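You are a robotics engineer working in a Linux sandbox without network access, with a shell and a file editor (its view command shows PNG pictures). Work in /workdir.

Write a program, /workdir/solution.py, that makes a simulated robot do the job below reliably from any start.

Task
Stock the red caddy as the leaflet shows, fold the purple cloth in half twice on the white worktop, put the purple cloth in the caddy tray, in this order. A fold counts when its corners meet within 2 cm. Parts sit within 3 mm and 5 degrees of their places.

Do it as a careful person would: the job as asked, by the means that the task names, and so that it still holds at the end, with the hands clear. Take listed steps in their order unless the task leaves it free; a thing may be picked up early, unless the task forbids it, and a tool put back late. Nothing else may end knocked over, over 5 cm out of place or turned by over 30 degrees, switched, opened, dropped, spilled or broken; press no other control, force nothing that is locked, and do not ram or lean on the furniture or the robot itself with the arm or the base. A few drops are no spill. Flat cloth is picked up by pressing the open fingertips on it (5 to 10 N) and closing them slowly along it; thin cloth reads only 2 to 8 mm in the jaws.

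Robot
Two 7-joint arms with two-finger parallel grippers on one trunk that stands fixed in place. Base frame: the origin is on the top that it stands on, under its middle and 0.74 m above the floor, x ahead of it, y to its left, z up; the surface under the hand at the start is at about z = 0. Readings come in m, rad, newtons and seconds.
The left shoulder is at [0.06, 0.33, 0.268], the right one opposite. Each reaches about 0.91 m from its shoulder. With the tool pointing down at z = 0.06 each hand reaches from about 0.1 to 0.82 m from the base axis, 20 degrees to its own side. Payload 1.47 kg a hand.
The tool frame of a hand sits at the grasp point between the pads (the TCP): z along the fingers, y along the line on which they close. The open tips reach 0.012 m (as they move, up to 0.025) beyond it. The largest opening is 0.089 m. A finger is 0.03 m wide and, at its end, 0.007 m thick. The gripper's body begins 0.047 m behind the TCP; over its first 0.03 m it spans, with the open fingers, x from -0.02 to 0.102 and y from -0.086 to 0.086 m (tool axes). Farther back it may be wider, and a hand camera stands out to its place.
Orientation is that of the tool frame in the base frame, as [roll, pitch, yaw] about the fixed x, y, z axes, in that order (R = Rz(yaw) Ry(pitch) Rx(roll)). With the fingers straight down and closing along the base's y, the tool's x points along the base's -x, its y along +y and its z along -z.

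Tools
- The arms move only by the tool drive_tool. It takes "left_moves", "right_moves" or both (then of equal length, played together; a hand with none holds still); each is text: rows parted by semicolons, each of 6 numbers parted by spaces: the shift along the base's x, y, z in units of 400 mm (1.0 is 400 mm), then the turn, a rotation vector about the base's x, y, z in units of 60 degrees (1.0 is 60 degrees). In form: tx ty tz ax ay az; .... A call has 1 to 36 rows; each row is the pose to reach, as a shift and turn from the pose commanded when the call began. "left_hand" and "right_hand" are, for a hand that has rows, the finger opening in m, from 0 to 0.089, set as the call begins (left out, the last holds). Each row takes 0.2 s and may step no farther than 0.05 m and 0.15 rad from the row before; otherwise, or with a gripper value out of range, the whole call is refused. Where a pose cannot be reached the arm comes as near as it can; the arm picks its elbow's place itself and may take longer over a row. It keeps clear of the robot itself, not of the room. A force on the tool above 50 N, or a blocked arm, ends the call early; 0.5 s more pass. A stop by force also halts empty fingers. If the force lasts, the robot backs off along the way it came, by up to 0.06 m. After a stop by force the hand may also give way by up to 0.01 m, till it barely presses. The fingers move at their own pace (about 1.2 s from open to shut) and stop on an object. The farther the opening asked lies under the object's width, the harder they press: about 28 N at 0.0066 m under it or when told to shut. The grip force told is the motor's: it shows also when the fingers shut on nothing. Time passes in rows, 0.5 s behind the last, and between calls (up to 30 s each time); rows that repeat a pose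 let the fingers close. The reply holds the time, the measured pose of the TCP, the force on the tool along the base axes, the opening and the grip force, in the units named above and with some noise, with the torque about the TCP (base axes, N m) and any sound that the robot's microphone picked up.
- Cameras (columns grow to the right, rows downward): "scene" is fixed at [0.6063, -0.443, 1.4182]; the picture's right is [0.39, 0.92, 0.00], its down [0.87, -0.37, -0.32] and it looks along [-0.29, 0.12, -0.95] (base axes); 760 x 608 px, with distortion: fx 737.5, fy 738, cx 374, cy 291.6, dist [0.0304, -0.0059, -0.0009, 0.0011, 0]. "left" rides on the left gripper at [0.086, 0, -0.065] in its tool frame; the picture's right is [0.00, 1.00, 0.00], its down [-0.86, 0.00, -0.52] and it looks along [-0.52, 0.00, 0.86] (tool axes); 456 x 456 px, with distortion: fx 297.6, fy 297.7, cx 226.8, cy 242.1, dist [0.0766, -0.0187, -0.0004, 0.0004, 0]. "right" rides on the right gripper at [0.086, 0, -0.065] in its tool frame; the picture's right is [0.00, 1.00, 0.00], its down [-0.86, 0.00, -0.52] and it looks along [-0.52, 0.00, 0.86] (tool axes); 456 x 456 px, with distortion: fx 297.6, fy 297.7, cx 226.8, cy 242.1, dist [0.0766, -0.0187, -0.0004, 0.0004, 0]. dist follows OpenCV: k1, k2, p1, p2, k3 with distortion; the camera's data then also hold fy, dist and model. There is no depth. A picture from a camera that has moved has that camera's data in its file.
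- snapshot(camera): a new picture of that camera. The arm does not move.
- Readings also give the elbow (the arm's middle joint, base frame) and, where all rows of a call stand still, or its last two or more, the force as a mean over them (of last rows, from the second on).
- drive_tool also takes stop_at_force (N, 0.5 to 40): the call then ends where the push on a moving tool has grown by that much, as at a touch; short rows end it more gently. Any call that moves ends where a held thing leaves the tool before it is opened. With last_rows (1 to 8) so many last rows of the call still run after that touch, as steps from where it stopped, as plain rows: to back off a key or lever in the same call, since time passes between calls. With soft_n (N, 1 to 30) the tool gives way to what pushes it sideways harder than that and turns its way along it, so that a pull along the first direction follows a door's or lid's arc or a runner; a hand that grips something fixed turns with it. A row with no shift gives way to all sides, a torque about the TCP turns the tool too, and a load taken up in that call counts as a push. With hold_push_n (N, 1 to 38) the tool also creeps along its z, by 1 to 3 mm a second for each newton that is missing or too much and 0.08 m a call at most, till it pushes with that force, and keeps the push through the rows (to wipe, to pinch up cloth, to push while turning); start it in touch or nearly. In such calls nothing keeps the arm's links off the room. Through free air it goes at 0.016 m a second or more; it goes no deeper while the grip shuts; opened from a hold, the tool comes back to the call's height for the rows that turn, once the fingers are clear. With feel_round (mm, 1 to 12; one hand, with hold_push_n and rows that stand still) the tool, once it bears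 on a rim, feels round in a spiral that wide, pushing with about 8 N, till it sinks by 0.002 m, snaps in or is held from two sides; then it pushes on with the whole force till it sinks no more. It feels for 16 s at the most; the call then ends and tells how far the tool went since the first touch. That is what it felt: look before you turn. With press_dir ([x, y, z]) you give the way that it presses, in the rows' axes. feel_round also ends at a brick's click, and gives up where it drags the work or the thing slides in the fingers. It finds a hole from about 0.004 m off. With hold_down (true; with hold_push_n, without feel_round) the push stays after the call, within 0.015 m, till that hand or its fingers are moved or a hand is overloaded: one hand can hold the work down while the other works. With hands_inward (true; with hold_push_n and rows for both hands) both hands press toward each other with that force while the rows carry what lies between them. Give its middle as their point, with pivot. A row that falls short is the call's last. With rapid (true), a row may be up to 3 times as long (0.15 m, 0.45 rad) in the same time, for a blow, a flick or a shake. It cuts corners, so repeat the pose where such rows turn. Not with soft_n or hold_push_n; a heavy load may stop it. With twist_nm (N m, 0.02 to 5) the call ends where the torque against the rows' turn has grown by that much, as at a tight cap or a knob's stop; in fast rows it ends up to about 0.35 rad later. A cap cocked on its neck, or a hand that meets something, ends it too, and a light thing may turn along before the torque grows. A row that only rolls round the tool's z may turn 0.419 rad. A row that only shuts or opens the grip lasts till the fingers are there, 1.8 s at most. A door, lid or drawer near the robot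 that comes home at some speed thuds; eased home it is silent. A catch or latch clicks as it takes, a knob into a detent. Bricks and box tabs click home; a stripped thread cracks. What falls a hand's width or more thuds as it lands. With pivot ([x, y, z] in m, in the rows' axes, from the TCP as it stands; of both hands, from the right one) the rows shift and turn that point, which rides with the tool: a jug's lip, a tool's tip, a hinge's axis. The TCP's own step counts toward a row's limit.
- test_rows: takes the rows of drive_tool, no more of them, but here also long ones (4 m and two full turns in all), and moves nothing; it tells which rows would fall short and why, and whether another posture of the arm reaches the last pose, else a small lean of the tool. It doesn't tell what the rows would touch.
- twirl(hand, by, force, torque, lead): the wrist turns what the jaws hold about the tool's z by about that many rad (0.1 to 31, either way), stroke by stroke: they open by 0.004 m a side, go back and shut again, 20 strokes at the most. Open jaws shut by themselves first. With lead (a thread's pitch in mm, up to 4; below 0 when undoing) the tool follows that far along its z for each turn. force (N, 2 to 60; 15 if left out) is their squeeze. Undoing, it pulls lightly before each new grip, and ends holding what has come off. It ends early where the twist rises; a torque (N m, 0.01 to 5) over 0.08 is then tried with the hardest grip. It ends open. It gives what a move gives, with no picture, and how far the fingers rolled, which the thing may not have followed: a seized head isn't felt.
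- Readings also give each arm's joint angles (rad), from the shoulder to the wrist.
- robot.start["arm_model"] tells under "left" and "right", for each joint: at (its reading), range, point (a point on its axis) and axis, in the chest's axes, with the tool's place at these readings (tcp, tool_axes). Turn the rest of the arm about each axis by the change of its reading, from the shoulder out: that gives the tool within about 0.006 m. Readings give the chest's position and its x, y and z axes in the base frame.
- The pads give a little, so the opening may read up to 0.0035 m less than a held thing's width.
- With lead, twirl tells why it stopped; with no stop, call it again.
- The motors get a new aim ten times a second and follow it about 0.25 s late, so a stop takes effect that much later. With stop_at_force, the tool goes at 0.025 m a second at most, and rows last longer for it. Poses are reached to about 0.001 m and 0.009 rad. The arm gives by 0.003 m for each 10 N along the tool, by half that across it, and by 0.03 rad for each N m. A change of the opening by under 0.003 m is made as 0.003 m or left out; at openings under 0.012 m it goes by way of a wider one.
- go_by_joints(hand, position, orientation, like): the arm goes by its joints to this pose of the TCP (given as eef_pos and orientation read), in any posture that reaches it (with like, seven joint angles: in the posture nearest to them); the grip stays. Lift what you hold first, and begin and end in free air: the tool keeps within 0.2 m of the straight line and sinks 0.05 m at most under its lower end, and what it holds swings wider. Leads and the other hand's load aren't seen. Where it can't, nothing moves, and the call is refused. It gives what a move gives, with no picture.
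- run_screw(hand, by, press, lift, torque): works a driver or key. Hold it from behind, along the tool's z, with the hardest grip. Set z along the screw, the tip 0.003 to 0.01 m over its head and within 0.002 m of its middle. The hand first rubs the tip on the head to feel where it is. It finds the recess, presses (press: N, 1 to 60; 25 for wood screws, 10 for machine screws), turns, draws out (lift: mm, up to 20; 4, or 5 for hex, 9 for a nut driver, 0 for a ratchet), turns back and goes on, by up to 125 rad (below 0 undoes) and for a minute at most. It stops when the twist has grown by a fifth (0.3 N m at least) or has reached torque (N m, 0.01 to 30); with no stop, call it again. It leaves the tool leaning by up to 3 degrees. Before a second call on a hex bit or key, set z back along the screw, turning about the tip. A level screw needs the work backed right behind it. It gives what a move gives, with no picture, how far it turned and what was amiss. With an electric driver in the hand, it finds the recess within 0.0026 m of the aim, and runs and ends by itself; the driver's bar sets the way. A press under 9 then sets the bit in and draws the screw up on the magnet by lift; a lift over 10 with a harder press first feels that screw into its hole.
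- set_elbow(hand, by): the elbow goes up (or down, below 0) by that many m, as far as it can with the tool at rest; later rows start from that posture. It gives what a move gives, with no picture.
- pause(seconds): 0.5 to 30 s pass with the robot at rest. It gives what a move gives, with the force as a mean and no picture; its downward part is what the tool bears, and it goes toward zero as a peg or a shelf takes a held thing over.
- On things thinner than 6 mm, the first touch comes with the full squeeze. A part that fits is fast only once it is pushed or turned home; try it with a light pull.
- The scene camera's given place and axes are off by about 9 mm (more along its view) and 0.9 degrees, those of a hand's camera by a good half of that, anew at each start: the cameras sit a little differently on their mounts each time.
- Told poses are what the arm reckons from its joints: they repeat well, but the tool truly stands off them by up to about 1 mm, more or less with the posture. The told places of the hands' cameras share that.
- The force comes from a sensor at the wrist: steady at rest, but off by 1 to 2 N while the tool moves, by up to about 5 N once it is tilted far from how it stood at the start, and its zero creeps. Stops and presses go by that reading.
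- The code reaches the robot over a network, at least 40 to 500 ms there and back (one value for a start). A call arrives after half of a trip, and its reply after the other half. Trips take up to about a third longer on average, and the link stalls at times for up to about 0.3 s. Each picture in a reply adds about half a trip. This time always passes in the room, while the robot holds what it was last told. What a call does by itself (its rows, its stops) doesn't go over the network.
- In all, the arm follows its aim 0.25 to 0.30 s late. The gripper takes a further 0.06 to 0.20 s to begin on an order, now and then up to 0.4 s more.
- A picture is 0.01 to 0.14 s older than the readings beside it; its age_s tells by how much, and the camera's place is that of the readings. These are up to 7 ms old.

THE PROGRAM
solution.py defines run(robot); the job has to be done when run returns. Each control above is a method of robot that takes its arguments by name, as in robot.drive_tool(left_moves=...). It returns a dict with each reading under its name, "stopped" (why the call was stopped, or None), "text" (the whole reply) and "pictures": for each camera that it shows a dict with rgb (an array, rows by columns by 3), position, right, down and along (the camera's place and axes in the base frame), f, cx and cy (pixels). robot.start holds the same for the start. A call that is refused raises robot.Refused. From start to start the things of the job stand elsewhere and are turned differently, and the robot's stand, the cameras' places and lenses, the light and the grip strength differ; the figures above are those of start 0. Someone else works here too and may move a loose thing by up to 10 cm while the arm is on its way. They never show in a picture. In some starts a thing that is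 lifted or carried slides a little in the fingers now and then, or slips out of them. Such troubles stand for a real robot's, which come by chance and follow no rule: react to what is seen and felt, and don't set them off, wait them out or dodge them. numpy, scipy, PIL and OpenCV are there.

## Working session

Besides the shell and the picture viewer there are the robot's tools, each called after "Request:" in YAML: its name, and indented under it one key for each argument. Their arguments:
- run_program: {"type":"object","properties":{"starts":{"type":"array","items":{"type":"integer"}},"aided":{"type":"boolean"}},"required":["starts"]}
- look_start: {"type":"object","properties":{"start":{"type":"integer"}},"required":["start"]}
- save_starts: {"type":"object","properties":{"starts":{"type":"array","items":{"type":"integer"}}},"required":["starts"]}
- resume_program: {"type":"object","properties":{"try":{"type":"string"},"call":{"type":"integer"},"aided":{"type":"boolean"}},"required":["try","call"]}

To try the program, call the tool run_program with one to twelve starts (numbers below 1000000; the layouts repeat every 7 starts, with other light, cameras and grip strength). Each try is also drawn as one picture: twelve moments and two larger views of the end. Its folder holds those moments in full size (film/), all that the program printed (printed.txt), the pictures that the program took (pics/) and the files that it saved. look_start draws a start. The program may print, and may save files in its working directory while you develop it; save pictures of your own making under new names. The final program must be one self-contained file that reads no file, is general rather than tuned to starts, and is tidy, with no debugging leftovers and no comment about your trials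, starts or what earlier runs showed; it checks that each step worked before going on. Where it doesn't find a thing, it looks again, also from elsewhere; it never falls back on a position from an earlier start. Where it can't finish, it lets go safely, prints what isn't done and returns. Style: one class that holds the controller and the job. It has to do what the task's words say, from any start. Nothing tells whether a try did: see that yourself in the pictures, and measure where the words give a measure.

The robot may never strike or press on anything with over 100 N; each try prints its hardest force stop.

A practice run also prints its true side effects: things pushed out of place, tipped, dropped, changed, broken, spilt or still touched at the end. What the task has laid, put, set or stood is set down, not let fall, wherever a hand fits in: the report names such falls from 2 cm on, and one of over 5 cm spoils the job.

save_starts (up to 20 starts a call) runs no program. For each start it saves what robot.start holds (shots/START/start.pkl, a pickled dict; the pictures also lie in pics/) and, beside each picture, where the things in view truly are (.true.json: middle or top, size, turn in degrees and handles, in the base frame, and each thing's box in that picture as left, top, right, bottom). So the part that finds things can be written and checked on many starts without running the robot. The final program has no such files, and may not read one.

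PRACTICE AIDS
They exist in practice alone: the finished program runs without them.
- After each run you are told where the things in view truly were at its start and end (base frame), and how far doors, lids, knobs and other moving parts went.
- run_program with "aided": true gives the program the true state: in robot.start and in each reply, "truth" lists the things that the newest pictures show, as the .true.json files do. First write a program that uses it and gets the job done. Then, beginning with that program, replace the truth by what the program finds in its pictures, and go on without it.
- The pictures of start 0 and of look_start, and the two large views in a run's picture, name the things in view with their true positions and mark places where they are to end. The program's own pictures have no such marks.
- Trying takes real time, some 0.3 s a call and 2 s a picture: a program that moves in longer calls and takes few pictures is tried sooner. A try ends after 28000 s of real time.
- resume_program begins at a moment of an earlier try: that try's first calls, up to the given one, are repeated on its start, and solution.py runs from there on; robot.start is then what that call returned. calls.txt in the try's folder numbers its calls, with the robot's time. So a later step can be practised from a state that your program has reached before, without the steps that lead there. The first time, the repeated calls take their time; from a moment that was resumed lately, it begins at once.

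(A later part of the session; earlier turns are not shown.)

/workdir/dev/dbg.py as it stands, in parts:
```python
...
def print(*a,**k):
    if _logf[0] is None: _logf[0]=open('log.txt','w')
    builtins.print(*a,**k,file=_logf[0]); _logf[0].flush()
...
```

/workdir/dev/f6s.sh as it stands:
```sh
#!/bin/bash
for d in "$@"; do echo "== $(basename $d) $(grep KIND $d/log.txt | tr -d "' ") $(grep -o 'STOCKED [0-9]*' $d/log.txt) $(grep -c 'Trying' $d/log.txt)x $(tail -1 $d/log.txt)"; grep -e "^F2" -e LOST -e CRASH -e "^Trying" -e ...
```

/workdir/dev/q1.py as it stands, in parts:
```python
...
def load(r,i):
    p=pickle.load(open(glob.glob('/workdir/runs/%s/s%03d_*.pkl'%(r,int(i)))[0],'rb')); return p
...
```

Request:
run_program:
  starts: [1089,1096,1103,1110,1117,1124,1131,1138,1145,1152,1159,1166]
  aided: true

```text
start 1089: the program ran to its end; ended at 360 s after 169 calls; force stops 0; side effects: none; picture: runs/094_start1089/film.png
truly, at the start (base frame, m): cleaner can middle [0.342, -0.459, 0.067], turned 99.0 degrees; dye can middle [0.081, -0.7, 0.067], turned 114.0 degrees; developer can middle [0.011, -0.541, 0.067], turned 148.0 degrees; pocket lamp middle [0.145, -0.571, 0.052], turned 84.0 degrees; marking crayon middle [0.195, -0.607, 0.043], turned 69.0 degrees; purple cloth middle [0.227, -0.266, 0.019], its own corners [[0.198, -0.319, 0.001], [0.143, -0.22, 0.001], [0.334, -0.243, 0.001], [0.223, -0.389, 0.002]], 28% lying open; white worktop top [0.044, -0.24, 0.0], turned 90.0 degrees; caddy tray top [0.255, 0.095, 0.004], turned 90.0 degrees; clipboard middle [-0.148, -0.73, 0.009], turned 94.0 degrees; red caddy middle [0.217, 0.095, 0.021], turned 90.0 degrees
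truly, at the end (base frame, m): cleaner can middle [0.107, -0.003, 0.071], turned 142.0 degrees; developer can middle [0.011, -0.541, 0.067], turned 148.0 degrees; pocket lamp middle [0.145, -0.571, 0.052], turned 84.0 degrees; purple cloth middle [0.308, -0.246, 0.004], its own corners [[0.388, -0.321, 0.006], [0.383, -0.317, 0.001], [0.388, -0.308, 0.001], [0.389, -0.316, 0.008]], 26% lying open; white worktop top [0.044, -0.24, 0.0], turned 90.0 degrees; red caddy middle [0.217, 0.095, 0.021], turned 90.0 degrees

start 1096: the program ran to its end; ended at 356 s after 171 calls; force stops 0; side effects: none; picture: runs/094_start1096/film.png
truly, at the start (base frame, m): cleaner can middle [0.342, -0.459, 0.067], turned 99.0 degrees; dye can middle [0.081, -0.7, 0.067], turned 114.0 degrees; developer can middle [0.011, -0.541, 0.067], turned 148.0 degrees; pocket lamp middle [0.145, -0.571, 0.052], turned 84.0 degrees; marking crayon middle [0.195, -0.607, 0.043], turned 69.0 degrees; purple cloth middle [0.227, -0.266, 0.019], its own corners [[0.198, -0.319, 0.001], [0.143, -0.22, 0.001], [0.334, -0.242, 0.001], [0.223, -0.389, 0.002]], 28% lying open; white worktop top [0.044, -0.24, 0.0], turned 90.0 degrees; caddy tray top [0.254, 0.095, 0.004], turned 90.0 degrees; clipboard middle [-0.148, -0.73, 0.009], turned 94.0 degrees; red caddy middle [0.217, 0.095, 0.021], turned 90.0 degrees
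truly, at the end (base frame, m): cleaner can middle [0.107, -0.002, 0.071], turned 141.0 degrees; dye can middle [0.081, -0.7, 0.067], turned 114.0 degrees; developer can middle [0.011, -0.541, 0.067], turned 148.0 degrees; pocket lamp middle [0.145, -0.571, 0.052], turned 84.0 degrees; marking crayon middle [0.195, -0.607, 0.043], turned 69.0 degrees; purple cloth middle [0.29, -0.248, 0.01], its own corners [[0.321, -0.29, 0.001], [0.308, -0.247, 0.001], [0.374, -0.242, 0.001], [0.393, -0.305, 0.001]], 26% lying open; white worktop top [0.044, -0.24, 0.0], turned 90.0 degrees; caddy tray top [0.255, 0.095, 0.004], turned 90.0 degrees; red caddy middle [0.217, 0.095, 0.021], turned 90.0 degrees

start 1103: the program ran to its end; ended at 391 s after 191 calls; force stops 0; side effects: none; picture: runs/094_start1103/film.png
truly, at the start (base frame, m): cleaner can middle [0.342, -0.459, 0.067], turned 99.0 degrees; dye can middle [0.081, -0.7, 0.067], turned 114.0 degrees; developer can middle [0.011, -0.541, 0.067], turned 148.0 degrees; pocket lamp middle [0.145, -0.571, 0.052], turned 84.0 degrees; marking crayon middle [0.195, -0.607, 0.043], turned 69.0 degrees; purple cloth middle [0.227, -0.266, 0.019], its own corners [[0.198, -0.319, 0.001], [0.143, -0.22, 0.001], [0.334, -0.242, 0.001], [0.223, -0.389, 0.002]], 28% lying open; white worktop top [0.044, -0.24, 0.0], turned 90.0 degrees; caddy tray top [0.254, 0.095, 0.004], turned 90.0 degrees; clipboard middle [-0.148, -0.73, 0.009], turned 94.0 degrees; red caddy middle [0.217, 0.095, 0.021], turned 90.0 degrees
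truly, at the end (base frame, m): cleaner can middle [0.108, 0.0, 0.071], turned 131.0 degrees; dye can middle [0.081, -0.7, 0.067], turned 114.0 degrees; developer can middle [0.011, -0.541, 0.067], turned 148.0 degrees; pocket lamp middle [0.145, -0.571, 0.052], turned 84.0 degrees; marking crayon middle [0.195, -0.607, 0.043], turned 69.0 degrees; purple cloth middle [0.288, -0.252, 0.01], its own corners [[0.351, -0.319, 0.001], [0.298, -0.274, 0.001], [0.382, -0.282, 0.001], [0.384, -0.316, 0.001]], 28% lying open; white worktop top [0.044, -0.24, 0.0], turned 90.0 degrees; caddy tray top [0.255, 0.098, 0.004], turned 90.0 degrees; red caddy middle [0.218, 0.098, 0.021], turned 90.0 degrees

start 1110: the program ran to its end; ended at 340 s after 168 calls; force stops 0; side effects: none; picture: runs/094_start1110/film.png
truly, at the start (base frame, m): cleaner can middle [0.342, -0.459, 0.067], turned 99.0 degrees; dye can middle [0.081, -0.7, 0.067], turned 114.0 degrees; developer can middle [0.011, -0.541, 0.067], turned 148.0 degrees; pocket lamp middle [0.145, -0.571, 0.052], turned 84.0 degrees; marking crayon middle [0.195, -0.607, 0.043], turned 69.0 degrees; purple cloth middle [0.227, -0.266, 0.019], its own corners [[0.198, -0.319, 0.001], [0.143, -0.22, 0.001], [0.334, -0.242, 0.001], [0.223, -0.389, 0.002]], 28% lying open; white worktop top [0.044, -0.24, 0.0], turned 90.0 degrees; caddy tray top [0.254, 0.095, 0.004], turned 90.0 degrees; clipboard middle [-0.148, -0.73, 0.009], turned 94.0 degrees; red caddy middle [0.217, 0.095, 0.021], turned 90.0 degrees
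truly, at the end (base frame, m): cleaner can middle [0.108, -0.003, 0.071], turned 142.0 degrees; dye can middle [0.081, -0.7, 0.067], turned 114.0 degrees; developer can middle [0.011, -0.541, 0.067], turned 148.0 degrees; pocket lamp middle [0.145, -0.571, 0.052], turned 84.0 degrees; marking crayon middle [0.195, -0.607, 0.043], turned 69.0 degrees; purple cloth middle [0.305, -0.24, 0.003], its own corners [[0.378, -0.319, 0.01], [0.38, -0.315, 0.001], [0.383, -0.309, 0.001], [0.386, -0.304, 0.011]], 26% lying open; white worktop top [0.044, -0.24, 0.0], turned 90.0 degrees; caddy tray top [0.254, 0.095, 0.004], turned 90.0 degrees; red caddy middle [0.217, 0.095, 0.021], turned 90.0 degrees

start 1117: the program ran to its end; ended at 358 s after 169 calls; force stops 0; side effects: none; picture: runs/094_start1117/film.png
truly, at the start (base frame, m): cleaner can middle [0.342, -0.459, 0.067], turned 99.0 degrees; dye can middle [0.081, -0.7, 0.067], turned 114.0 degrees; developer can middle [0.011, -0.541, 0.067], turned 148.0 degrees; pocket lamp middle [0.145, -0.571, 0.052], turned 84.0 degrees; marking crayon middle [0.195, -0.607, 0.043], turned 69.0 degrees; purple cloth middle [0.227, -0.266, 0.019], its own corners [[0.198, -0.319, 0.001], [0.143, -0.22, 0.001], [0.334, -0.243, 0.001], [0.223, -0.389, 0.002]], 28% lying open; white worktop top [0.044, -0.24, 0.0], turned 90.0 degrees; caddy tray top [0.255, 0.095, 0.004], turned 90.0 degrees; clipboard middle [-0.148, -0.73, 0.009], turned 94.0 degrees; red caddy middle [0.217, 0.095, 0.021], turned 90.0 degrees
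truly, at the end (base frame, m): cleaner can middle [0.108, -0.003, 0.071], turned 138.0 degrees; dye can middle [0.081, -0.7, 0.067], turned 114.0 degrees; developer can middle [0.011, -0.541, 0.067], turned 148.0 degrees; pocket lamp middle [0.145, -0.571, 0.052], turned 84.0 degrees; marking crayon middle [0.195, -0.607, 0.043], turned 69.0 degrees; purple cloth middle [0.306, -0.24, 0.004], its own corners [[0.391, -0.318, 0.001], [0.368, -0.317, 0.001], [0.384, -0.295, 0.001], [0.399, -0.3, 0.002]], 28% lying open; white worktop top [0.044, -0.24, 0.0], turned 90.0 degrees; caddy tray top [0.255, 0.095, 0.004], turned 90.0 degrees; red caddy middle [0.217, 0.095, 0.021], turned 90.0 degrees

start 1124: the program ran to its end; ended at 303 s after 166 calls; force stops 0; side effects: none; picture: runs/094_start1124/film.png
truly, at the start (base frame, m): cleaner can middle [0.342, -0.459, 0.067], turned 99.0 degrees; dye can middle [0.081, -0.7, 0.067], turned 114.0 degrees; developer can middle [0.011, -0.541, 0.067], turned 148.0 degrees; pocket lamp middle [0.145, -0.571, 0.052], turned 84.0 degrees; marking crayon middle [0.195, -0.607, 0.043], turned 69.0 degrees; purple cloth middle [0.227, -0.266, 0.019], its own corners [[0.198, -0.319, 0.001], [0.143, -0.22, 0.001], [0.334, -0.243, 0.001], [0.223, -0.389, 0.002]], 28% lying open; white worktop top [0.044, -0.24, 0.0], turned 90.0 degrees; caddy tray top [0.255, 0.095, 0.004], turned 90.0 degrees; clipboard middle [-0.148, -0.73, 0.009], turned 94.0 degrees; red caddy middle [0.217, 0.095, 0.021], turned 90.0 degrees
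truly, at the end (base frame, m): cleaner can middle [0.107, -0.003, 0.071], turned 141.0 degrees; dye can middle [0.081, -0.7, 0.067], turned 114.0 degrees; developer can middle [0.011, -0.541, 0.067], turned 148.0 degrees; pocket lamp middle [0.145, -0.571, 0.052], turned 84.0 degrees; marking crayon middle [0.195, -0.607, 0.043], turned 69.0 degrees; purple cloth middle [0.309, -0.245, 0.004], its own corners [[0.389, -0.32, 0.006], [0.383, -0.317, 0.001], [0.389, -0.31, 0.001], [0.391, -0.315, 0.009]], 26% lying open; white worktop top [0.044, -0.24, 0.0], turned 90.0 degrees; caddy tray top [0.255, 0.095, 0.004], turned 90.0 degrees; red caddy middle [0.217, 0.095, 0.021], turned 90.0 degrees

start 1131: the program ran to its end; ended at 381 s after 172 calls; force stops 0; side effects: none; picture: runs/094_start1131/film.png
truly, at the start (base frame, m): cleaner can middle [0.342, -0.459, 0.067], turned 99.0 degrees; dye can middle [0.081, -0.7, 0.067], turned 114.0 degrees; developer can middle [0.011, -0.541, 0.067], turned 148.0 degrees; pocket lamp middle [0.145, -0.571, 0.052], turned 84.0 degrees; marking crayon middle [0.195, -0.607, 0.043], turned 69.0 degrees; purple cloth middle [0.227, -0.266, 0.019], its own corners [[0.198, -0.319, 0.001], [0.143, -0.22, 0.001], [0.334, -0.242, 0.001], [0.223, -0.389, 0.002]], 28% lying open; white worktop top [0.044, -0.24, 0.0], turned 90.0 degrees; caddy tray top [0.254, 0.095, 0.004], turned 90.0 degrees; clipboard middle [-0.148, -0.73, 0.009], turned 94.0 degrees
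truly, at the end (base frame, m): cleaner can middle [0.108, -0.003, 0.071], turned 141.0 degrees; dye can middle [0.081, -0.7, 0.067], turned 114.0 degrees; developer can middle [0.011, -0.541, 0.067], turned 148.0 degrees; pocket lamp middle [0.145, -0.571, 0.052], turned 84.0 degrees; marking crayon middle [0.195, -0.607, 0.043], turned 69.0 degrees; purple cloth middle [0.306, -0.245, 0.004], its own corners [[0.388, -0.319, 0.008], [0.381, -0.316, 0.001], [0.386, -0.308, 0.001], [0.388, -0.317, 0.009]], 26% lying open; white worktop top [0.044, -0.24, 0.0], turned 90.0 degrees; caddy tray top [0.255, 0.095, 0.004], turned 90.0 degrees; red caddy middle [0.217, 0.095, 0.021], turned 90.0 degrees

start 1138: the program ran to its end; ended at 369 s after 171 calls; force stops 0; side effects: none; picture: runs/094_start1138/film.png
truly, at the start (base frame, m): cleaner can middle [0.342, -0.459, 0.067], turned 99.0 degrees; dye can middle [0.081, -0.7, 0.067], turned 114.0 degrees; developer can middle [0.011, -0.541, 0.067], turned 148.0 degrees; pocket lamp middle [0.145, -0.571, 0.052], turned 84.0 degrees; marking crayon middle [0.195, -0.607, 0.043], turned 69.0 degrees; purple cloth middle [0.227, -0.266, 0.019], its own corners [[0.198, -0.319, 0.001], [0.143, -0.22, 0.001], [0.334, -0.243, 0.001], [0.223, -0.389, 0.002]], 28% lying open; white worktop top [0.044, -0.24, 0.0], turned 90.0 degrees; caddy tray top [0.255, 0.095, 0.004], turned 90.0 degrees; clipboard middle [-0.148, -0.73, 0.009], turned 94.0 degrees; red caddy middle [0.217, 0.095, 0.021], turned 90.0 degrees
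truly, at the end (base frame, m): cleaner can middle [0.107, -0.004, 0.071], turned 141.0 degrees; developer can middle [0.011, -0.541, 0.067], turned 148.0 degrees; pocket lamp middle [0.145, -0.571, 0.052], turned 84.0 degrees; purple cloth middle [0.306, -0.246, 0.004], its own corners [[0.388, -0.322, 0.008], [0.379, -0.318, 0.001], [0.383, -0.309, 0.001], [0.388, -0.319, 0.01]], 26% lying open; white worktop top [0.044, -0.24, 0.0], turned 90.0 degrees; red caddy middle [0.217, 0.095, 0.021], turned 90.0 degrees

start 1145: the program ran to its end; ended at 333 s after 169 calls; force stops 0; side effects: none; picture: runs/094_start1145/film.png
truly, at the start (base frame, m): cleaner can middle [0.342, -0.459, 0.067], turned 99.0 degrees; dye can middle [0.081, -0.7, 0.067], turned 114.0 degrees; developer can middle [0.011, -0.541, 0.067], turned 148.0 degrees; pocket lamp middle [0.145, -0.571, 0.052], turned 84.0 degrees; marking crayon middle [0.195, -0.607, 0.043], turned 69.0 degrees; purple cloth middle [0.227, -0.266, 0.019], its own corners [[0.198, -0.319, 0.001], [0.143, -0.22, 0.001], [0.334, -0.243, 0.001], [0.223, -0.389, 0.002]], 28% lying open; white worktop top [0.044, -0.24, 0.0], turned 90.0 degrees; caddy tray top [0.255, 0.095, 0.004], turned 90.0 degrees; clipboard middle [-0.148, -0.73, 0.009], turned 94.0 degrees; red caddy middle [0.217, 0.095, 0.021], turned 90.0 degrees
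truly, at the end (base frame, m): cleaner can middle [0.107, -0.002, 0.071], turned 137.0 degrees; dye can middle [0.081, -0.7, 0.067], turned 114.0 degrees; developer can middle [0.011, -0.541, 0.067], turned 148.0 degrees; pocket lamp middle [0.145, -0.571, 0.052], turned 84.0 degrees; marking crayon middle [0.195, -0.607, 0.043], turned 69.0 degrees; purple cloth middle [0.308, -0.244, 0.003], its own corners [[0.389, -0.318, 0.008], [0.382, -0.317, 0.001], [0.387, -0.309, 0.001], [0.393, -0.311, 0.009]], 27% lying open; white worktop top [0.044, -0.24, 0.0], turned 90.0 degrees; caddy tray top [0.255, 0.095, 0.004], turned 90.0 degrees; red caddy middle [0.217, 0.095, 0.021], turned 90.0 degrees

start 1152: the program ran to its end; ended at 354 s after 176 calls; force stops 0; side effects: none; picture: runs/094_start1152/film.png
truly, at the start (base frame, m): cleaner can middle [0.342, -0.459, 0.067], turned 99.0 degrees; dye can middle [0.081, -0.7, 0.067], turned 114.0 degrees; developer can middle [0.011, -0.541, 0.067], turned 148.0 degrees; pocket lamp middle [0.145, -0.571, 0.052], turned 84.0 degrees; marking crayon middle [0.195, -0.607, 0.043], turned 69.0 degrees; purple cloth middle [0.227, -0.266, 0.019], its own corners [[0.198, -0.319, 0.001], [0.143, -0.22, 0.001], [0.334, -0.242, 0.001], [0.223, -0.389, 0.002]], 28% lying open; white worktop top [0.044, -0.24, 0.0], turned 90.0 degrees; caddy tray top [0.254, 0.095, 0.004], turned 90.0 degrees; clipboard middle [-0.148, -0.73, 0.009], turned 94.0 degrees
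truly, at the end (base frame, m): cleaner can middle [0.107, -0.003, 0.071], turned 142.0 degrees; dye can middle [0.081, -0.7, 0.067], turned 114.0 degrees; developer can middle [0.011, -0.541, 0.067], turned 148.0 degrees; pocket lamp middle [0.145, -0.571, 0.052], turned 84.0 degrees; marking crayon middle [0.195, -0.607, 0.043], turned 69.0 degrees; purple cloth middle [0.295, -0.252, 0.01], its own corners [[0.327, -0.314, 0.001], [0.321, -0.33, 0.006], [0.385, -0.285, 0.009], [0.412, -0.302, 0.001]], 29% lying open; white worktop top [0.044, -0.24, 0.0], turned 90.0 degrees; red caddy middle [0.217, 0.095, 0.021], turned 90.0 degrees

start 1159: the program ran to its end; ended at 313 s after 177 calls; force stops 0; side effects: none; picture: runs/094_start1159/film.png
truly, at the start (base frame, m): cleaner can middle [0.342, -0.459, 0.067], turned 99.0 degrees; dye can middle [0.081, -0.7, 0.067], turned 114.0 degrees; developer can middle [0.011, -0.541, 0.067], turned 148.0 degrees; pocket lamp middle [0.145, -0.571, 0.052], turned 84.0 degrees; marking crayon middle [0.195, -0.607, 0.043], turned 69.0 degrees; purple cloth middle [0.227, -0.266, 0.019], its own corners [[0.198, -0.319, 0.001], [0.143, -0.22, 0.001], [0.334, -0.242, 0.001], [0.223, -0.389, 0.002]], 28% lying open; white worktop top [0.044, -0.24, 0.0], turned 90.0 degrees; caddy tray top [0.254, 0.095, 0.004], turned 90.0 degrees; clipboard middle [-0.148, -0.73, 0.009], turned 94.0 degrees; red caddy middle [0.217, 0.095, 0.021], turned 90.0 degrees
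truly, at the end (base frame, m): cleaner can middle [0.108, -0.003, 0.071], turned 142.0 degrees; dye can middle [0.081, -0.7, 0.067], turned 114.0 degrees; developer can middle [0.011, -0.541, 0.067], turned 148.0 degrees; pocket lamp middle [0.145, -0.571, 0.052], turned 84.0 degrees; marking crayon middle [0.195, -0.607, 0.043], turned 69.0 degrees; purple cloth middle [0.303, -0.252, 0.005], its own corners [[0.368, -0.341, 0.001], [0.37, -0.328, 0.001], [0.385, -0.31, 0.001], [0.37, -0.337, 0.004]], 26% lying open; white worktop top [0.044, -0.24, 0.0], turned 90.0 degrees; caddy tray top [0.254, 0.095, 0.004], turned 90.0 degrees; red caddy middle [0.217, 0.095, 0.021], turned 90.0 degrees

start 1166: the program ran to its end; ended at 321 s after 180 calls; force stops 0; side effects: none; picture: runs/094_start1166/film.png
truly, at the start (base frame, m): cleaner can middle [0.342, -0.459, 0.067], turned 99.0 degrees; dye can middle [0.081, -0.7, 0.067], turned 114.0 degrees; developer can middle [0.011, -0.541, 0.067], turned 148.0 degrees; pocket lamp middle [0.145, -0.571, 0.052], turned 84.0 degrees; marking crayon middle [0.195, -0.607, 0.043], turned 69.0 degrees; purple cloth middle [0.227, -0.266, 0.019], its own corners [[0.198, -0.319, 0.001], [0.143, -0.22, 0.001], [0.334, -0.243, 0.001], [0.223, -0.389, 0.002]], 28% lying open; caddy tray top [0.255, 0.095, 0.004], turned 90.0 degrees; clipboard middle [-0.148, -0.73, 0.009], turned 94.0 degrees; red caddy middle [0.217, 0.095, 0.021], turned 90.0 degrees
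truly, at the end (base frame, m): cleaner can middle [0.107, -0.004, 0.071], turned 142.0 degrees; dye can middle [0.081, -0.7, 0.067], turned 114.0 degrees; developer can middle [0.011, -0.541, 0.067], turned 148.0 degrees; pocket lamp middle [0.145, -0.571, 0.052], turned 84.0 degrees; marking crayon middle [0.195, -0.607, 0.043], turned 69.0 degrees; purple cloth middle [0.289, -0.261, 0.011], its own corners [[0.342, -0.318, 0.001], [0.277, -0.271, 0.001], [0.385, -0.279, 0.011], [0.389, -0.319, 0.001]], 27% lying open; white worktop top [0.044, -0.24, 0.0], turned 90.0 degrees; caddy tray top [0.255, 0.095, 0.004], turned 90.0 degrees; red caddy middle [0.217, 0.095, 0.021], turned 90.0 degrees
```

```bash
cd /workdir; dev/f6s.sh runs/094_*
```

```text
== 094_start1089 KIND{} STOCKED 94 0x real 776
  strip y [-393.  -82.  -78. -388.] x [394 395 398 396] seen [-389.2  -76.1 -387.6  -73.5]
  s25 shut w 4.0 3.6 y [-394 -112 -109 -389] x [394 402 405 396] z [1 6 9 2] max 285
  s26 hang w 4.0 3.6 y [-255 -244 -243 -255] x [395 391 395 397] z [18 24 25 24] max 14
  end y [-321 -317 -308 -316] x [388 383 388 389] z [6 1 1 8] max 14
== 094_start1096 KIND{w:0.046} STOCKED 90 0x real 837
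  strip y [-393.  -79.  -76. -388.] x [392 392 396 393] seen [-392.6  -76.  -388.   -76. ]
  s25 shut w 10.9 4.4 y [-393 -112 -109 -388] x [392 397 400 394] z [2 5 8 3] max 284
  s26 hang w 10.9 4.1 y [-283 -219 -250 -269] x [333 333 391 399] z [ 1  4 20 35] max 88
  end y [-290 -247 -242 -305] x [321 308 374 393] z [1 1 1 1] max 103
== 094_start1103 KIND{s:0.75} STOCKED 149 0x real 904
  strip y [-396.  -84.  -79. -391.] x [392 398 399 395] seen [-392.7  -76.4 -387.7  -74.6]
  s28 shut w 3.2 3.6 y [-404 -121 -117 -398] x [391 403 404 395] z [1 5 7 2] max 287
  s29 hang w 2.7 3.6 y [-270 -223 -251 -258] x [357 330 387 391] z [ 1  4 22 22] max 73
  end y [-319 -274 -282 -316] x [351 298 382 384] z [1 1 1 1] max 96
== 094_start1110 KIND{s:0.75,w:0.046} STOCKED 87 0x real 828
  strip y [-393.  -82.  -78. -387.] x [393 397 399 396] seen [-391.7  -77.6 -386.8  -73.4]
  s25 shut w 4.3 4.3 y [-402 -124 -120 -394] x [388 400 401 393] z [1 6 8 2] max 282
  s26 hang w 4.3 4.0 y [-265 -256 -253 -263] x [388 392 392 397] z [20 23 25 37] max 19
  end y [-319 -315 -309 -304] x [378 380 383 386] z [10  1  1 11] max 17
== 094_start1117 KIND{w:0.052} STOCKED 95 0x real 721
  strip y [-395.  -84.  -81. -391.] x [393 397 400 395] seen [-391.   -77.4 -386.6  -73.5]
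  s25 shut w 8.4 9.7 y [-395 -126 -123 -391] x [396 402 405 397] z [1 6 8 2] max 272
  s26 hang w 3.5 9.2 y [-261 -245 -250 -258] x [397 379 395 406] z [20 24 37 37] max 33
  end y [-318 -317 -295 -300] x [391 368 384 399] z [1 1 1 2] max 35
== 094_start1124 KIND{s:0.3} STOCKED 80 0x real 783
  strip y [-394.  -79.  -74. -389.] x [394 389 392 396] seen [-390.9  -74.4 -386.4  -77.2]
  s25 shut w 5.2 3.6 y [-391 -105  -99 -387] x [393 399 401 395] z [1 4 7 3] max 292
  s26 hang w 5.2 3.6 y [-250 -239 -239 -251] x [395 389 395 397] z [17 21 23 22] max 14
  end y [-320 -317 -310 -315] x [389 383 389 391] z [6 1 1 9] max 11
== 094_start1131 KIND{pre:0.008,s:0.0} STOCKED 96 0x real 883
  strip y [-394.  -81.  -78. -391.] x [393 394 396 395] seen [-391.3  -76.  -387.   -76. ]
  s25 pre w 40.7 42.0 y [-402  -90  -86 -399] x [393 399 400 395] z [ 1  5 12  2] max 316
  s26 shut w 4.8 3.6 y [-392 -105 -102 -388] x [393 400 401 395] z [ 1  5 12  2] max 290
  s27 hang w 4.8 3.6 y [-249 -240 -236 -251] x [395 389 391 395] z [18 21 21 20] max 16
  end y [-319 -316 -308 -317] x [388 381 386 388] z [8 1 1 9] max 13
== 094_start1138 KIND{pre:0.008} STOCKED 97 0x real 890
  strip y [-395.  -84.  -80. -391.] x [391 398 398 394] seen [-391.6  -78.4 -388.1  -73.6]
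  s25 pre w 40.8 41.6 y [-403  -91  -87 -399] x [390 402 402 392] z [ 2  6 12  3] max 316
  s26 shut w 5.2 3.6 y [-405 -121 -117 -401] x [390 402 401 392] z [ 2  6 13  3] max 288
  s27 hang w 5.2 3.6 y [-266 -256 -251 -268] x [395 389 389 394] z [18 22 21 20] max 18
  end y [-322 -318 -309 -319] x [388 379 383 388] z [ 8  1  1 10] max 16
== 094_start1145 KIND{dy:-0.002} STOCKED 89 0x real 783
  strip y [-393.  -83.  -78. -390.] x [394 399 401 395] seen [-391.3  -77.5 -387.3  -74.4]
  s25 shut w 7.2 4.0 y [-395 -113 -108 -392] x [394 404 405 395] z [ 2  6 10  3] max 287
  s26 hang w 4.8 4.0 y [-257 -246 -244 -259] x [400 395 396 406] z [20 25 24 29] max 19
  end y [-318 -317 -309 -311] x [389 382 387 393] z [8 1 1 9] max 15
== 094_start1152 KIND{kind:scoop,tilt:6,w:0.04,s:0.25} STOCKED 87 0x real 834
  strip y [-391.  -79.  -76. -387.] x [377 370 371 376] seen [-389.3  -73.7 -387.7  -76.5]
  s25 down w 39.9 88.8 y [-391  -79  -76 -387] x [377 370 371 376] z [1 5 7 4] max 315
  s26 scooped w 2.6 88.8 y [-372  -91  -87 -368] x [393 374 376 391] z [1 6 8 3] max 286
  s27 shut w 2.0 4.0 y [-372  -85  -81 -367] x [384 353 354 383] z [1 6 8 3] max 293
  s28 hang w 2.0 4.0 y [-231 -219 -214 -283] x [363 370 378 407] z [ 2 50 53 73] max 98
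  end y [-314 -330 -285 -302] x [327 321 385 412] z [1 6 9 1] max 95
== 094_start1159 KIND{kind:scoop,tilt:12,w:0.036,s:0.25} STOCKED 78 0x real 763
  strip y [-393.  -82.  -78. -388.] x [374 375 376 376] seen [-389.6  -75.  -386.5  -75. ]
  s25 down w 36.7 88.3 y [-393  -82  -78 -388] x [374 375 376 376] z [1 6 9 2] max 315
  s26 scooped w 3.1 88.3 y [-390  -85  -81 -385] x [375 375 376 376] z [1 6 8 2] max 309
  s27 shut w 1.9 4.1 y [-390  -85  -81 -385] x [360 363 363 362] z [1 6 9 2] max 309
  s28 hang w 1.7 4.1 y [-240 -220 -220 -241] x [369 361 373 371] z [17 20 34 29] max 27
  end y [-341 -328 -310 -337] x [368 370 385 370] z [1 1 1 4] max 35
== 094_start1166 KIND{kind:scoop,tilt:8,w:0.05,s:0.25} STOCKED 76 0x real 728
  strip y [-392.  -82.  -75. -389.] x [375 380 381 377] seen [-390.7  -75.6 -387.5  -73.6]
  s25 down w 50.4 88.8 y [-392  -82  -75 -389] x [375 380 381 377] z [2 5 5 3] max 317
  s26 scooped w 2.4 88.8 y [-388  -88  -82 -380] x [377 380 383 379] z [1 5 6 3] max 306
  s27 shut w 2.0 2.4 y [-389  -89  -83 -380] x [361 368 369 365] z [2 5 6 3] max 306
  s28 hang w 2.0 2.4 y [-235 -178 -188 -251] x [332 277 368 383] z [ 1  7 29 51] max 136
  end y [-318 -271 -279 -319] x [342 277 385 389] z [ 1  1 11  1] max 122
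```

```bash
cd /workdir; for r in 085 086 087 088 089; do ls -d runs/${r}_* | wc -l; done; for d in runs/08[5-9]_*; do grep -q "F2" $d/log.txt && { echo "$(basename $d) $(grep KIND $d/log.txt | tr -d "' " | cut -c5-60) | $(grep '^F2 .*strip' $d/log.txt | sed 's/F2 //;s/ x \[.*//' | cut -c1-50) | $(grep '^F2 .*shut' $d/log.txt | sed 's/F2 //;s/ x \[.*//') | $(grep '^F2 .*hang' $d/log.txt | sed 's/F2 //;s/ y \[.*max//') | $(grep '^F2 end' $d/log.txt | sed 's/F2 end//;s/ x \[.*max//')"; }; done
```

```text
1
1
12
12
12
089_start135 {w:0.049,dy:0.0025} | strip y [-394.  -84.  -81. -390.] | shut w 10.1 7.6 y [-380 -105 -104 -375] | hang w 9.5 7.6 69 |  y [-320 -310 -288 -317] 79
089_start136 {w:0.052,dy:0.0,lat:0.05} | strip y [-390.  -78.  -77. -386.] | shut w 9.9 6.8 y [-372 -100  -99 -368] | hang w 9.2 6.8 84 |  y [-314 -301 -298 -305] 57
089_start137 {w:0.06,dy:-0.003,lat:0.05} | strip y [-393.  -80.  -76. -387.] | shut w 3.9 5.1 y [-376 -110 -107 -367] | hang w 3.9 5.1 28 |  y [-318 -296 -290 -302] 30
089_start138 {w:0.07,dy:-0.002} | strip y [-392.  -81.  -75. -388.] | shut w 9.5 3.6 y [-366 -114 -109 -360] | hang w 9.5 3.6 92 |  y [-353 -329 -301 -295] 113
089_start139 {w:0.076,dy:-0.002,rw:0.06} | strip y [-393.  -81.  -75. -388.] | shut w 10.0 4.1 y [-365 -115 -109 -357] | hang w 10.0 4.1 90 |  y [-343 -318 -304 -294] 100
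089_start140 {w:0.076,dy:0.0,lat:-0.05} | strip y [-398.  -89.  -84. -391.] | shut w 5.2 5.9 y [-373 -126 -123 -359] | hang w 4.8 5.9 22 |  y [-302 -288 -279 -286] 24
089_start141 {w:0.085,dy:0.0} | strip y [-393.  -84.  -81. -390.] | shut w 5.0 9.9 y [-361 -123 -121 -353] | hang w 5.0 9.2 33 |  y [-309 -289 -283 -292] 29
089_start142 {w:0.085,dy:-0.003,rw:0.06} | strip y [-393.  -81.  -78. -391.] | shut w 4.9 4.2 y [-358 -125 -122 -355] | hang w 4.9 4.2 16 |  y [-290 -289 -284 -289] 11
089_start144 {w:0.045,dy:0.001,inset:0.005} | strip y [-395.  -85.  -79. -389.] | shut w 6.4 4.5 y [-389 -104  -98 -382] | hang w 3.6 4.5 38 |  y [-339 -306 -301 -313] 45
089_start145 {w:0.045,dy:0.001,inset:0.022} | strip y [-394.  -83.  -79. -388.]
strip y [-394.  -82.  -79. -389.] |  |  | 
```

```bash
cd /workdir; for d in runs/08[3-8]_*; do echo "== $(basename $d) $(grep -m1 KIND $d/log.txt | tr -d "' " | cut -c5-60)"; grep -e "pinch left.*right" -e "gaps" $d/log.txt | tail -4 | cut -c1-170 | grep -e "pinch left" -e "sides \[1[4-7]. 1[4-7]" | head -3; done 2>/dev/null | cut -c1-170 | head -120
```

```text
== 083_start96 
== 084_start96 
== 085_start90 
== 086_start90 
== 087_start110 (lay_out,2,left)
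== 087_start111 (stretch,3,right)
== 087_start112 (fold_first,2,left)
== 087_start113 (fold_first,1,right)
== 087_start114 (lay_out,1,right)
== 087_start115 (stretch,2,left)
== 087_start116 (stow,1,right)
== 087_start117 (stow,1,right)
== 087_start118 (stow,1,right)
== 087_start119 (fold_second,1,left)
== 087_start120 (fold_second,2,right)
== 087_start121 None
== 088_start122 (lay_out,2,left)
== 088_start123 (stretch,3,right)
[876 s60] view [[323,-234,1],[329,-324,2],[306,-213,1],[258,-156,1]] sides [168 155 258  66] stray 29 gaps [ 27  75 182]
== 088_start124 (fold_first,2,left)
== 088_start125 (fold_first,1,right)
[864 s59] view [[256,-211,1],[321,-219,1],[357,-289,14],[373,-183,10]] sides [152 168 190  96] stray 30 gaps [ 64  65 128]
== 088_start126 (fold_second,1,left)
== 088_start127 (fold_second,2,right)
== 088_start128 (stow,1,right)
== 088_start129 (stow,1,right)
[890 s61] view [[170,-156,1],[330,-279,1],[212,-456,18],[277,-239,7]] sides [172 176 236 245] stray 21 gaps [ 67 136 303]
== 088_start130 (stretch,2,left)
== 088_start131 None
== 088_start132 None
== 088_start133 None
```

```bash
cd /workdir; python3 - <<'EOF'
import glob,re
for d in sorted(glob.glob('runs/0[7-8][0-9]_*')):
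    try: L=open(d+'/log.txt').read().splitlines()
    except: continue
    for i,l in enumerate(L):
        if 'pinch left' in l and 'right' in l:
            prev=[x for x in L[:i] if '] view' in x][-1:] ; nxt=[x for x in L[i:] if '] view' in x][:1]
            print(d[5:], re.findall(r'w ([\d.]+)',l), re.findall(r'\[ *(\d+) +(-\d+)',l)[:1], (prev[0].split('view ')[1].split(' sides')[0] if prev else ''), '->', nxt[0].split('view ')[1].split(' sides')[0] if nxt else '', nxt[0].split('gaps')[-1] if nxt else '')
EOF
```

```text
070_start61 ['3.5', '178', '3.8'] [('388', '-237')] [[393,-395,2],[399,-84,5],[401,-77,6],[395,-391,2]] -> [[349,-315,1],[303,-264,2],[380,-247,1],[384,-316,1]]  [35 69 96]
070_start68 ['4.9', '178', '4.9'] [('388', '-237')] [[391,-395,2],[398,-82,5],[399,-79,7],[394,-391,3]] -> [[387,-322,7],[381,-319,1],[386,-309,1],[388,-319,9]]  [ 4  9 14]
070_start69 ['3.0', '179', '3.7'] [('388', '-237')] [[394,-393,1],[399,-84,6],[401,-78,9],[395,-387,3]] -> [[340,-339,1],[299,-285,1],[381,-284,13],[385,-308,1]]  [27 55 89]
070_start70 ['4.4', '178', '3.9'] [('389', '-235')] [[394,-389,1],[399,-78,5],[401,-72,6],[395,-385,3]] -> [[397,-316,8],[388,-315,1],[392,-308,1],[404,-300,6]]  [ 8 11 22]
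070_start71 ['2.7', '178', '3.4'] [('389', '-237')] [[393,-394,1],[399,-82,5],[401,-77,6],[395,-387,3]] -> [[335,-313,1],[322,-301,6],[375,-304,23],[392,-309,10]]  [18 22 71]
070_start72 ['4.6', '178', '5.3'] [('389', '-237')] [[392,-394,1],[399,-83,5],[402,-79,7],[395,-387,3]] -> [[389,-321,7],[383,-316,1],[388,-309,1],[389,-316,9]]  [ 5  9 13]
070_start73 ['4.0', '178', '4.0'] [('387', '-239')] [[390,-396,2],[397,-84,6],[398,-79,7],[393,-390,3]] -> [[334,-337,1],[323,-315,1],[376,-313,2],[385,-315,1]]  [ 9 25 62]
073_start79 ['3.2', '179', '4.9'] [('385', '-236')] [[393,-394,1],[396,-83,6],[397,-79,10],[395,-388,3]] -> [[323,-296,1],[303,-285,2],[373,-308,11],[388,-314,3]]  [18 23 90]
073_start80 ['6.0', '179', '3.6'] [('388', '-239')] [[393,-394,1],[398,-84,6],[399,-80,9],[396,-389,2]] -> [[274,-421,1],[288,-431,9],[292,-460,1],[262,-433,2]]  [17 19 43]
073_start81 ['4.3', '179', '3.6'] [('384', '-237')] [[392,-397,1],[392,-82,6],[393,-77,7],[395,-389,3]] -> [[347,-257,6],[343,-254,1],[350,-227,1],[334,-288,1]]  [ 7 28 63]
073_start82 ['3.9', '179', '4.4'] [('386', '-238')] [[393,-396,2],[395,-84,6],[393,-79,12],[395,-391,2]] -> [[389,-321,7],[382,-317,1],[387,-307,1],[391,-315,8]]  [ 6 10 15]
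073_start83 ['3.2', '178', '3.6'] [('387', '-237')] [[392,-395,1],[398,-84,5],[401,-79,8],[393,-391,2]] -> [[386,-322,5],[381,-316,1],[386,-307,1],[382,-319,7]]  [ 5  7 16]
073_start84 ['4.9', '179', '4.1'] [('390', '-237')] [[394,-393,1],[398,-82,6],[400,-78,8],[395,-388,2]] -> [[388,-320,7],[380,-317,1],[385,-309,1],[388,-315,8]]  [ 5  9 13]
073_start85 ['4.4', '179', '3.6'] [('386', '-238')] [[393,-395,1],[397,-83,5],[399,-77,6],[394,-390,3]] -> [[391,-319,7],[381,-317,1],[385,-308,1],[399,-303,3]]  [10 12 23]
074_start92 ['3.7', '178', '3.7'] [('387', '-238')] [[393,-395,1],[397,-82,5],[397,-81,13],[394,-391,3]] -> [[390,-322,2],[366,-327,1],[383,-306,1],[393,-313,3]]  [10 12 30]
074_start93 ['6.7', '178', '4.3'] [('386', '-238')] [[392,-394,2],[399,-83,5],[402,-77,6],[394,-390,3]] -> [[393,-318,8],[386,-315,1],[391,-309,1],[398,-307,7]]  [ 8  9 16]
074_start94 ['4.4', '178', '3.2'] [('386', '-237')] [[391,-394,2],[396,-81,6],[397,-77,8],[393,-391,2]] -> [[394,-320,5],[384,-318,1],[390,-306,1],[395,-314,6]]  [ 6 11 15]
074_start95 ['4.9', '178', '4.9'] [('387', '-239')] [[392,-397,2],[398,-86,6],[398,-83,11],[394,-394,3]] -> [[389,-322,8],[383,-316,1],[388,-307,1],[390,-318,9]]  [ 4 10 17]
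074_start96 ['2.7', '179', '4.2'] [('385', '-236')] [[392,-396,1],[393,-82,6],[392,-76,11],[396,-389,2]] -> [[333,-348,1],[311,-323,1],[371,-314,2],[384,-315,1]]  [13 33 73]
074_start97 ['6.9', '179', '3.6'] [('388', '-237')] [[398,-389,1],[397,-80,5],[399,-80,10],[399,-385,2]] -> [[392,-315,10],[382,-312,1],[387,-304,1],[396,-304,14]]  [ 9 12 21]
077_start96 ['4.6', '179', '4.6'] [('385', '-236')]  -> [[380,-319,4],[383,-302,1],[388,-294,1],[389,-303,6]]  [ 8  9 26]
078_start96 ['2.7', '179', '4.9'] [('388', '-237')]  -> [[322,-315,1],[307,-291,3],[367,-307,4],[385,-315,1]]  [20 28 82]
088_start126 ['0', '2.7', '4.3'] [('387', '-233')] [[396,-391,1],[396,-81,5],[399,-78,10],[398,-386,3]] -> [[325,-454,3],[340,-488,1],[294,-468,1],[289,-446,1]]  [23 34 66]
088_start127 ['3.5', '180', '3.5'] [('389', '-235')] [[392,-395,1],[400,-84,5],[401,-78,7],[396,-390,2]] -> [[353,-237,1],[333,-202,1],[331,-179,1],[244,-319,1]]  [ 23  40 165]
088_start128 ['3.2', '180', '3.6'] [('389', '-234')] [[394,-394,2],[396,-81,4],[399,-79,6],[395,-390,2]] -> [[324,-305,1],[310,-291,1],[370,-304,13],[383,-314,1]]  [20 20 77]
088_start129 ['2.9', '180', '3.6'] [('386', '-234')] [[394,-393,2],[398,-83,5],[401,-79,6],[395,-390,3]] -> [[316,-355,9],[315,-297,1],[380,-312,4],[379,-318,7]]  [ 7 59 77]
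088_start131 ['0', '2.8', '3.6'] [('388', '-234')] [[395,-393,2],[397,-82,6],[398,-76,8],[396,-389,3]] -> [[345,-316,1],[302,-262,2],[379,-263,3],[381,-317,1]]  [36 54 96]
088_start132 ['2.7', '179', '3.6'] [('388', '-235')] [[392,-394,1],[399,-84,6],[400,-78,7],[396,-388,2]] -> [[337,-325,1],[300,-281,1],[379,-279,13],[384,-313,1]]  [36 49 90]
088_start133 ['2.7', '179', '3.2'] [('386', '-235')] [[392,-395,1],[399,-84,5],[400,-80,7],[392,-391,3]] -> [[308,-354,1],[308,-333,1],[379,-314,2],[383,-318,1]]  [ 6 21 83]
```

```bash
cd /workdir; ls runs/088_start128 runs/088_start128/pics | head -20; grep -n "SLOWLY =" bak/*/00_head.py; grep -n "def fold_second" -A9 bak/src_084/40_cloth.py bak/src_070/40_cloth.py | cut -c1-170; grep -n "drive_tool" runs/088_start128/calls.txt | grep -n "left_hand.*right_hand" | head -20 | cut -c1-220
```

```text
runs/088_start128:
calls.txt
film
film.png
log.txt
pics
printed.txt
s000_left.pkl
s001_left.pkl
s002_left.pkl
s003_left.pkl
s004_left.pkl
s005_right.pkl
s006_right.pkl
s007_right.pkl
s008_right.pkl
s009_right.pkl
s010_right.pkl
s011_right.pkl
s012_right.pkl
bak/src_070/00_head.py:46:SLOWLY = (0.04, 0.036, 0.031, 0.025, 0.019, 0.012)
bak/src_084/00_head.py:52:SLOWLY = (0.0415, 0.038, 0.033, 0.027, 0.02, 0.012)
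bak/src_084/40_cloth.py:283:    def fold_second(self, corners):
bak/src_084/40_cloth.py-284-        """Lifts the strip by its middle and lays it down toward the caddy.
bak/src_084/40_cloth.py-285-
bak/src_084/40_cloth.py-286-        Both hands close at once and slowly, so that both layers rise into one ridge. The left hand, which has the
bak/src_084/40_cloth.py-287-        open edges, leans and runs ahead, so that it draws their corners even.
bak/src_084/40_cloth.py-288-        """
bak/src_084/40_cloth.py-289-        self.wait_aside("right")
bak/src_084/40_cloth.py-290-        span = self.lift_by_midline(corners[2:].mean(0), corners[:2].mean(0), [HANDS], SLOWLY)
bak/src_084/40_cloth.py-291-        self.land(span)
bak/src_084/40_cloth.py-292-
--
bak/src_070/40_cloth.py:262:    def fold_second(self, corners):
bak/src_070/40_cloth.py-263-        """Lifts the strip by its middle and lays it down toward the caddy.
bak/src_070/40_cloth.py-264-
bak/src_070/40_cloth.py-265-        Both hands close at once and slowly, so that both layers rise into one ridge. The left hand, which has the
bak/src_070/40_cloth.py-266-        open edges, leans and runs ahead, so that it draws their corners even.
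bak/src_070/40_cloth.py-267-        """
bak/src_070/40_cloth.py-268-        self.wait_aside("right")
bak/src_070/40_cloth.py-269-        span = self.lift_by_midline(corners[2:].mean(0), corners[:2].mean(0), [HANDS], SLOWLY)
bak/src_070/40_cloth.py-270-        poses = {hand: [] for hand in HANDS}
bak/src_070/40_cloth.py-271-        for x, y, z, lean, ahead in LANDING:
```

```bash
cd /workdir; cat dev/pics.py; ls runs/094_start1103/*.pkl | tail -5; python3 - <<'EOF'
import pickle,cv2,numpy as np,glob
items=[('1089',24),('1096',24),('1103',27),('1110',24),('1117',24),('1124',24),('1131',25),('1138',25),('1145',24)]
out=[]
for s,k in items:
    f=sorted(glob.glob(f'runs/094_start{s}/s*_left.pkl'))[-2]
    d=pickle.load(open(f,'rb'))
    if s=='1089': print(type(d), d.keys() if hasattr(d,'keys') else len(d))
EOF
```

```text
import sys,glob,pickle,numpy as np,cv2
# usage: pics.py cols scale run:idx run:idx ...
cols=int(sys.argv[1]); sc=float(sys.argv[2]); ims=[]
for a in sys.argv[3:]:
    if a.endswith(('.png','.jpg')): im=cv2.imread(a); lab=a[-18:]
    else:
        r,i=a.split(':'); f=glob.glob('/workdir/runs/%s/s%03d_*.pkl'%(r,int(i)))[0]; p=pickle.load(open(f,'rb')); im=np.ascontiguousarray(np.array(p['rgb'])[...,::-1]); lab='%s %s %s'%(r[-7:],i,p['tag'])
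    im=cv2.resize(im,None,fx=sc*456/im.shape[0],fy=sc*456/im.shape[0],interpolation=cv2.INTER_AREA); cv2.putText(im,lab,(3,12),0,0.4,(0,255,255),1); ims.append(im)
h=max(i.shape[0] for i in ims); w=max(i.shape[1] for i in ims); o=np.zeros((h*((len(ims)-1)//cols+1),w*cols,3),np.uint8)
for k,i in enumerate(ims): o[k//cols*h:k//cols*h+i.shape[0],k%cols*w:k%cols*w+i.shape[1]]=i
cv2.imwrite('/workdir/v/a.png',o)
runs/094_start1103/s027_right.pkl
runs/094_start1103/s028_left.pkl
runs/094_start1103/s029_left.pkl
runs/094_start1103/s030_right.pkl
runs/094_start1103/s031_right.pkl
<class 'dict'> dict_keys(['position', 'right', 'down', 'along', 'f', 'cx', 'cy', 'fy', 'dist', 'model', 'age_s', 'rgb', 'truth', 'tag', 'hand', 'state', 'extra'])
```

```bash
cd /workdir; python3 - <<'EOF'
import pickle,cv2,numpy as np,glob
rows=[]
for s in ('1089','1096','1103','1110','1117','1124','1131','1138','1145'):
    ims=[]
    for f in sorted(glob.glob(f'runs/094_start{s}/s*_left.pkl'))[-2:]:
        p=pickle.load(open(f,'rb')); im=np.ascontiguousarray(np.array(p['rgb'])[...,::-1])[150:330,130:330]
        im=cv2.resize(np.uint8(np.clip(im.astype(float)*1.5,0,255)),None,fx=1.3,fy=1.3,interpolation=cv2.INTER_CUBIC); cv2.putText(im,s+p['tag'],(3,12),0,0.45,(0,0,255),1); ims.append(im)
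    rows.append(np.hstack(ims))
cv2.imwrite('v/a.png',np.vstack([np.hstack(rows[i:i+3]) for i in (0,3,6)]))
EOF
```

```text
(no output)
```

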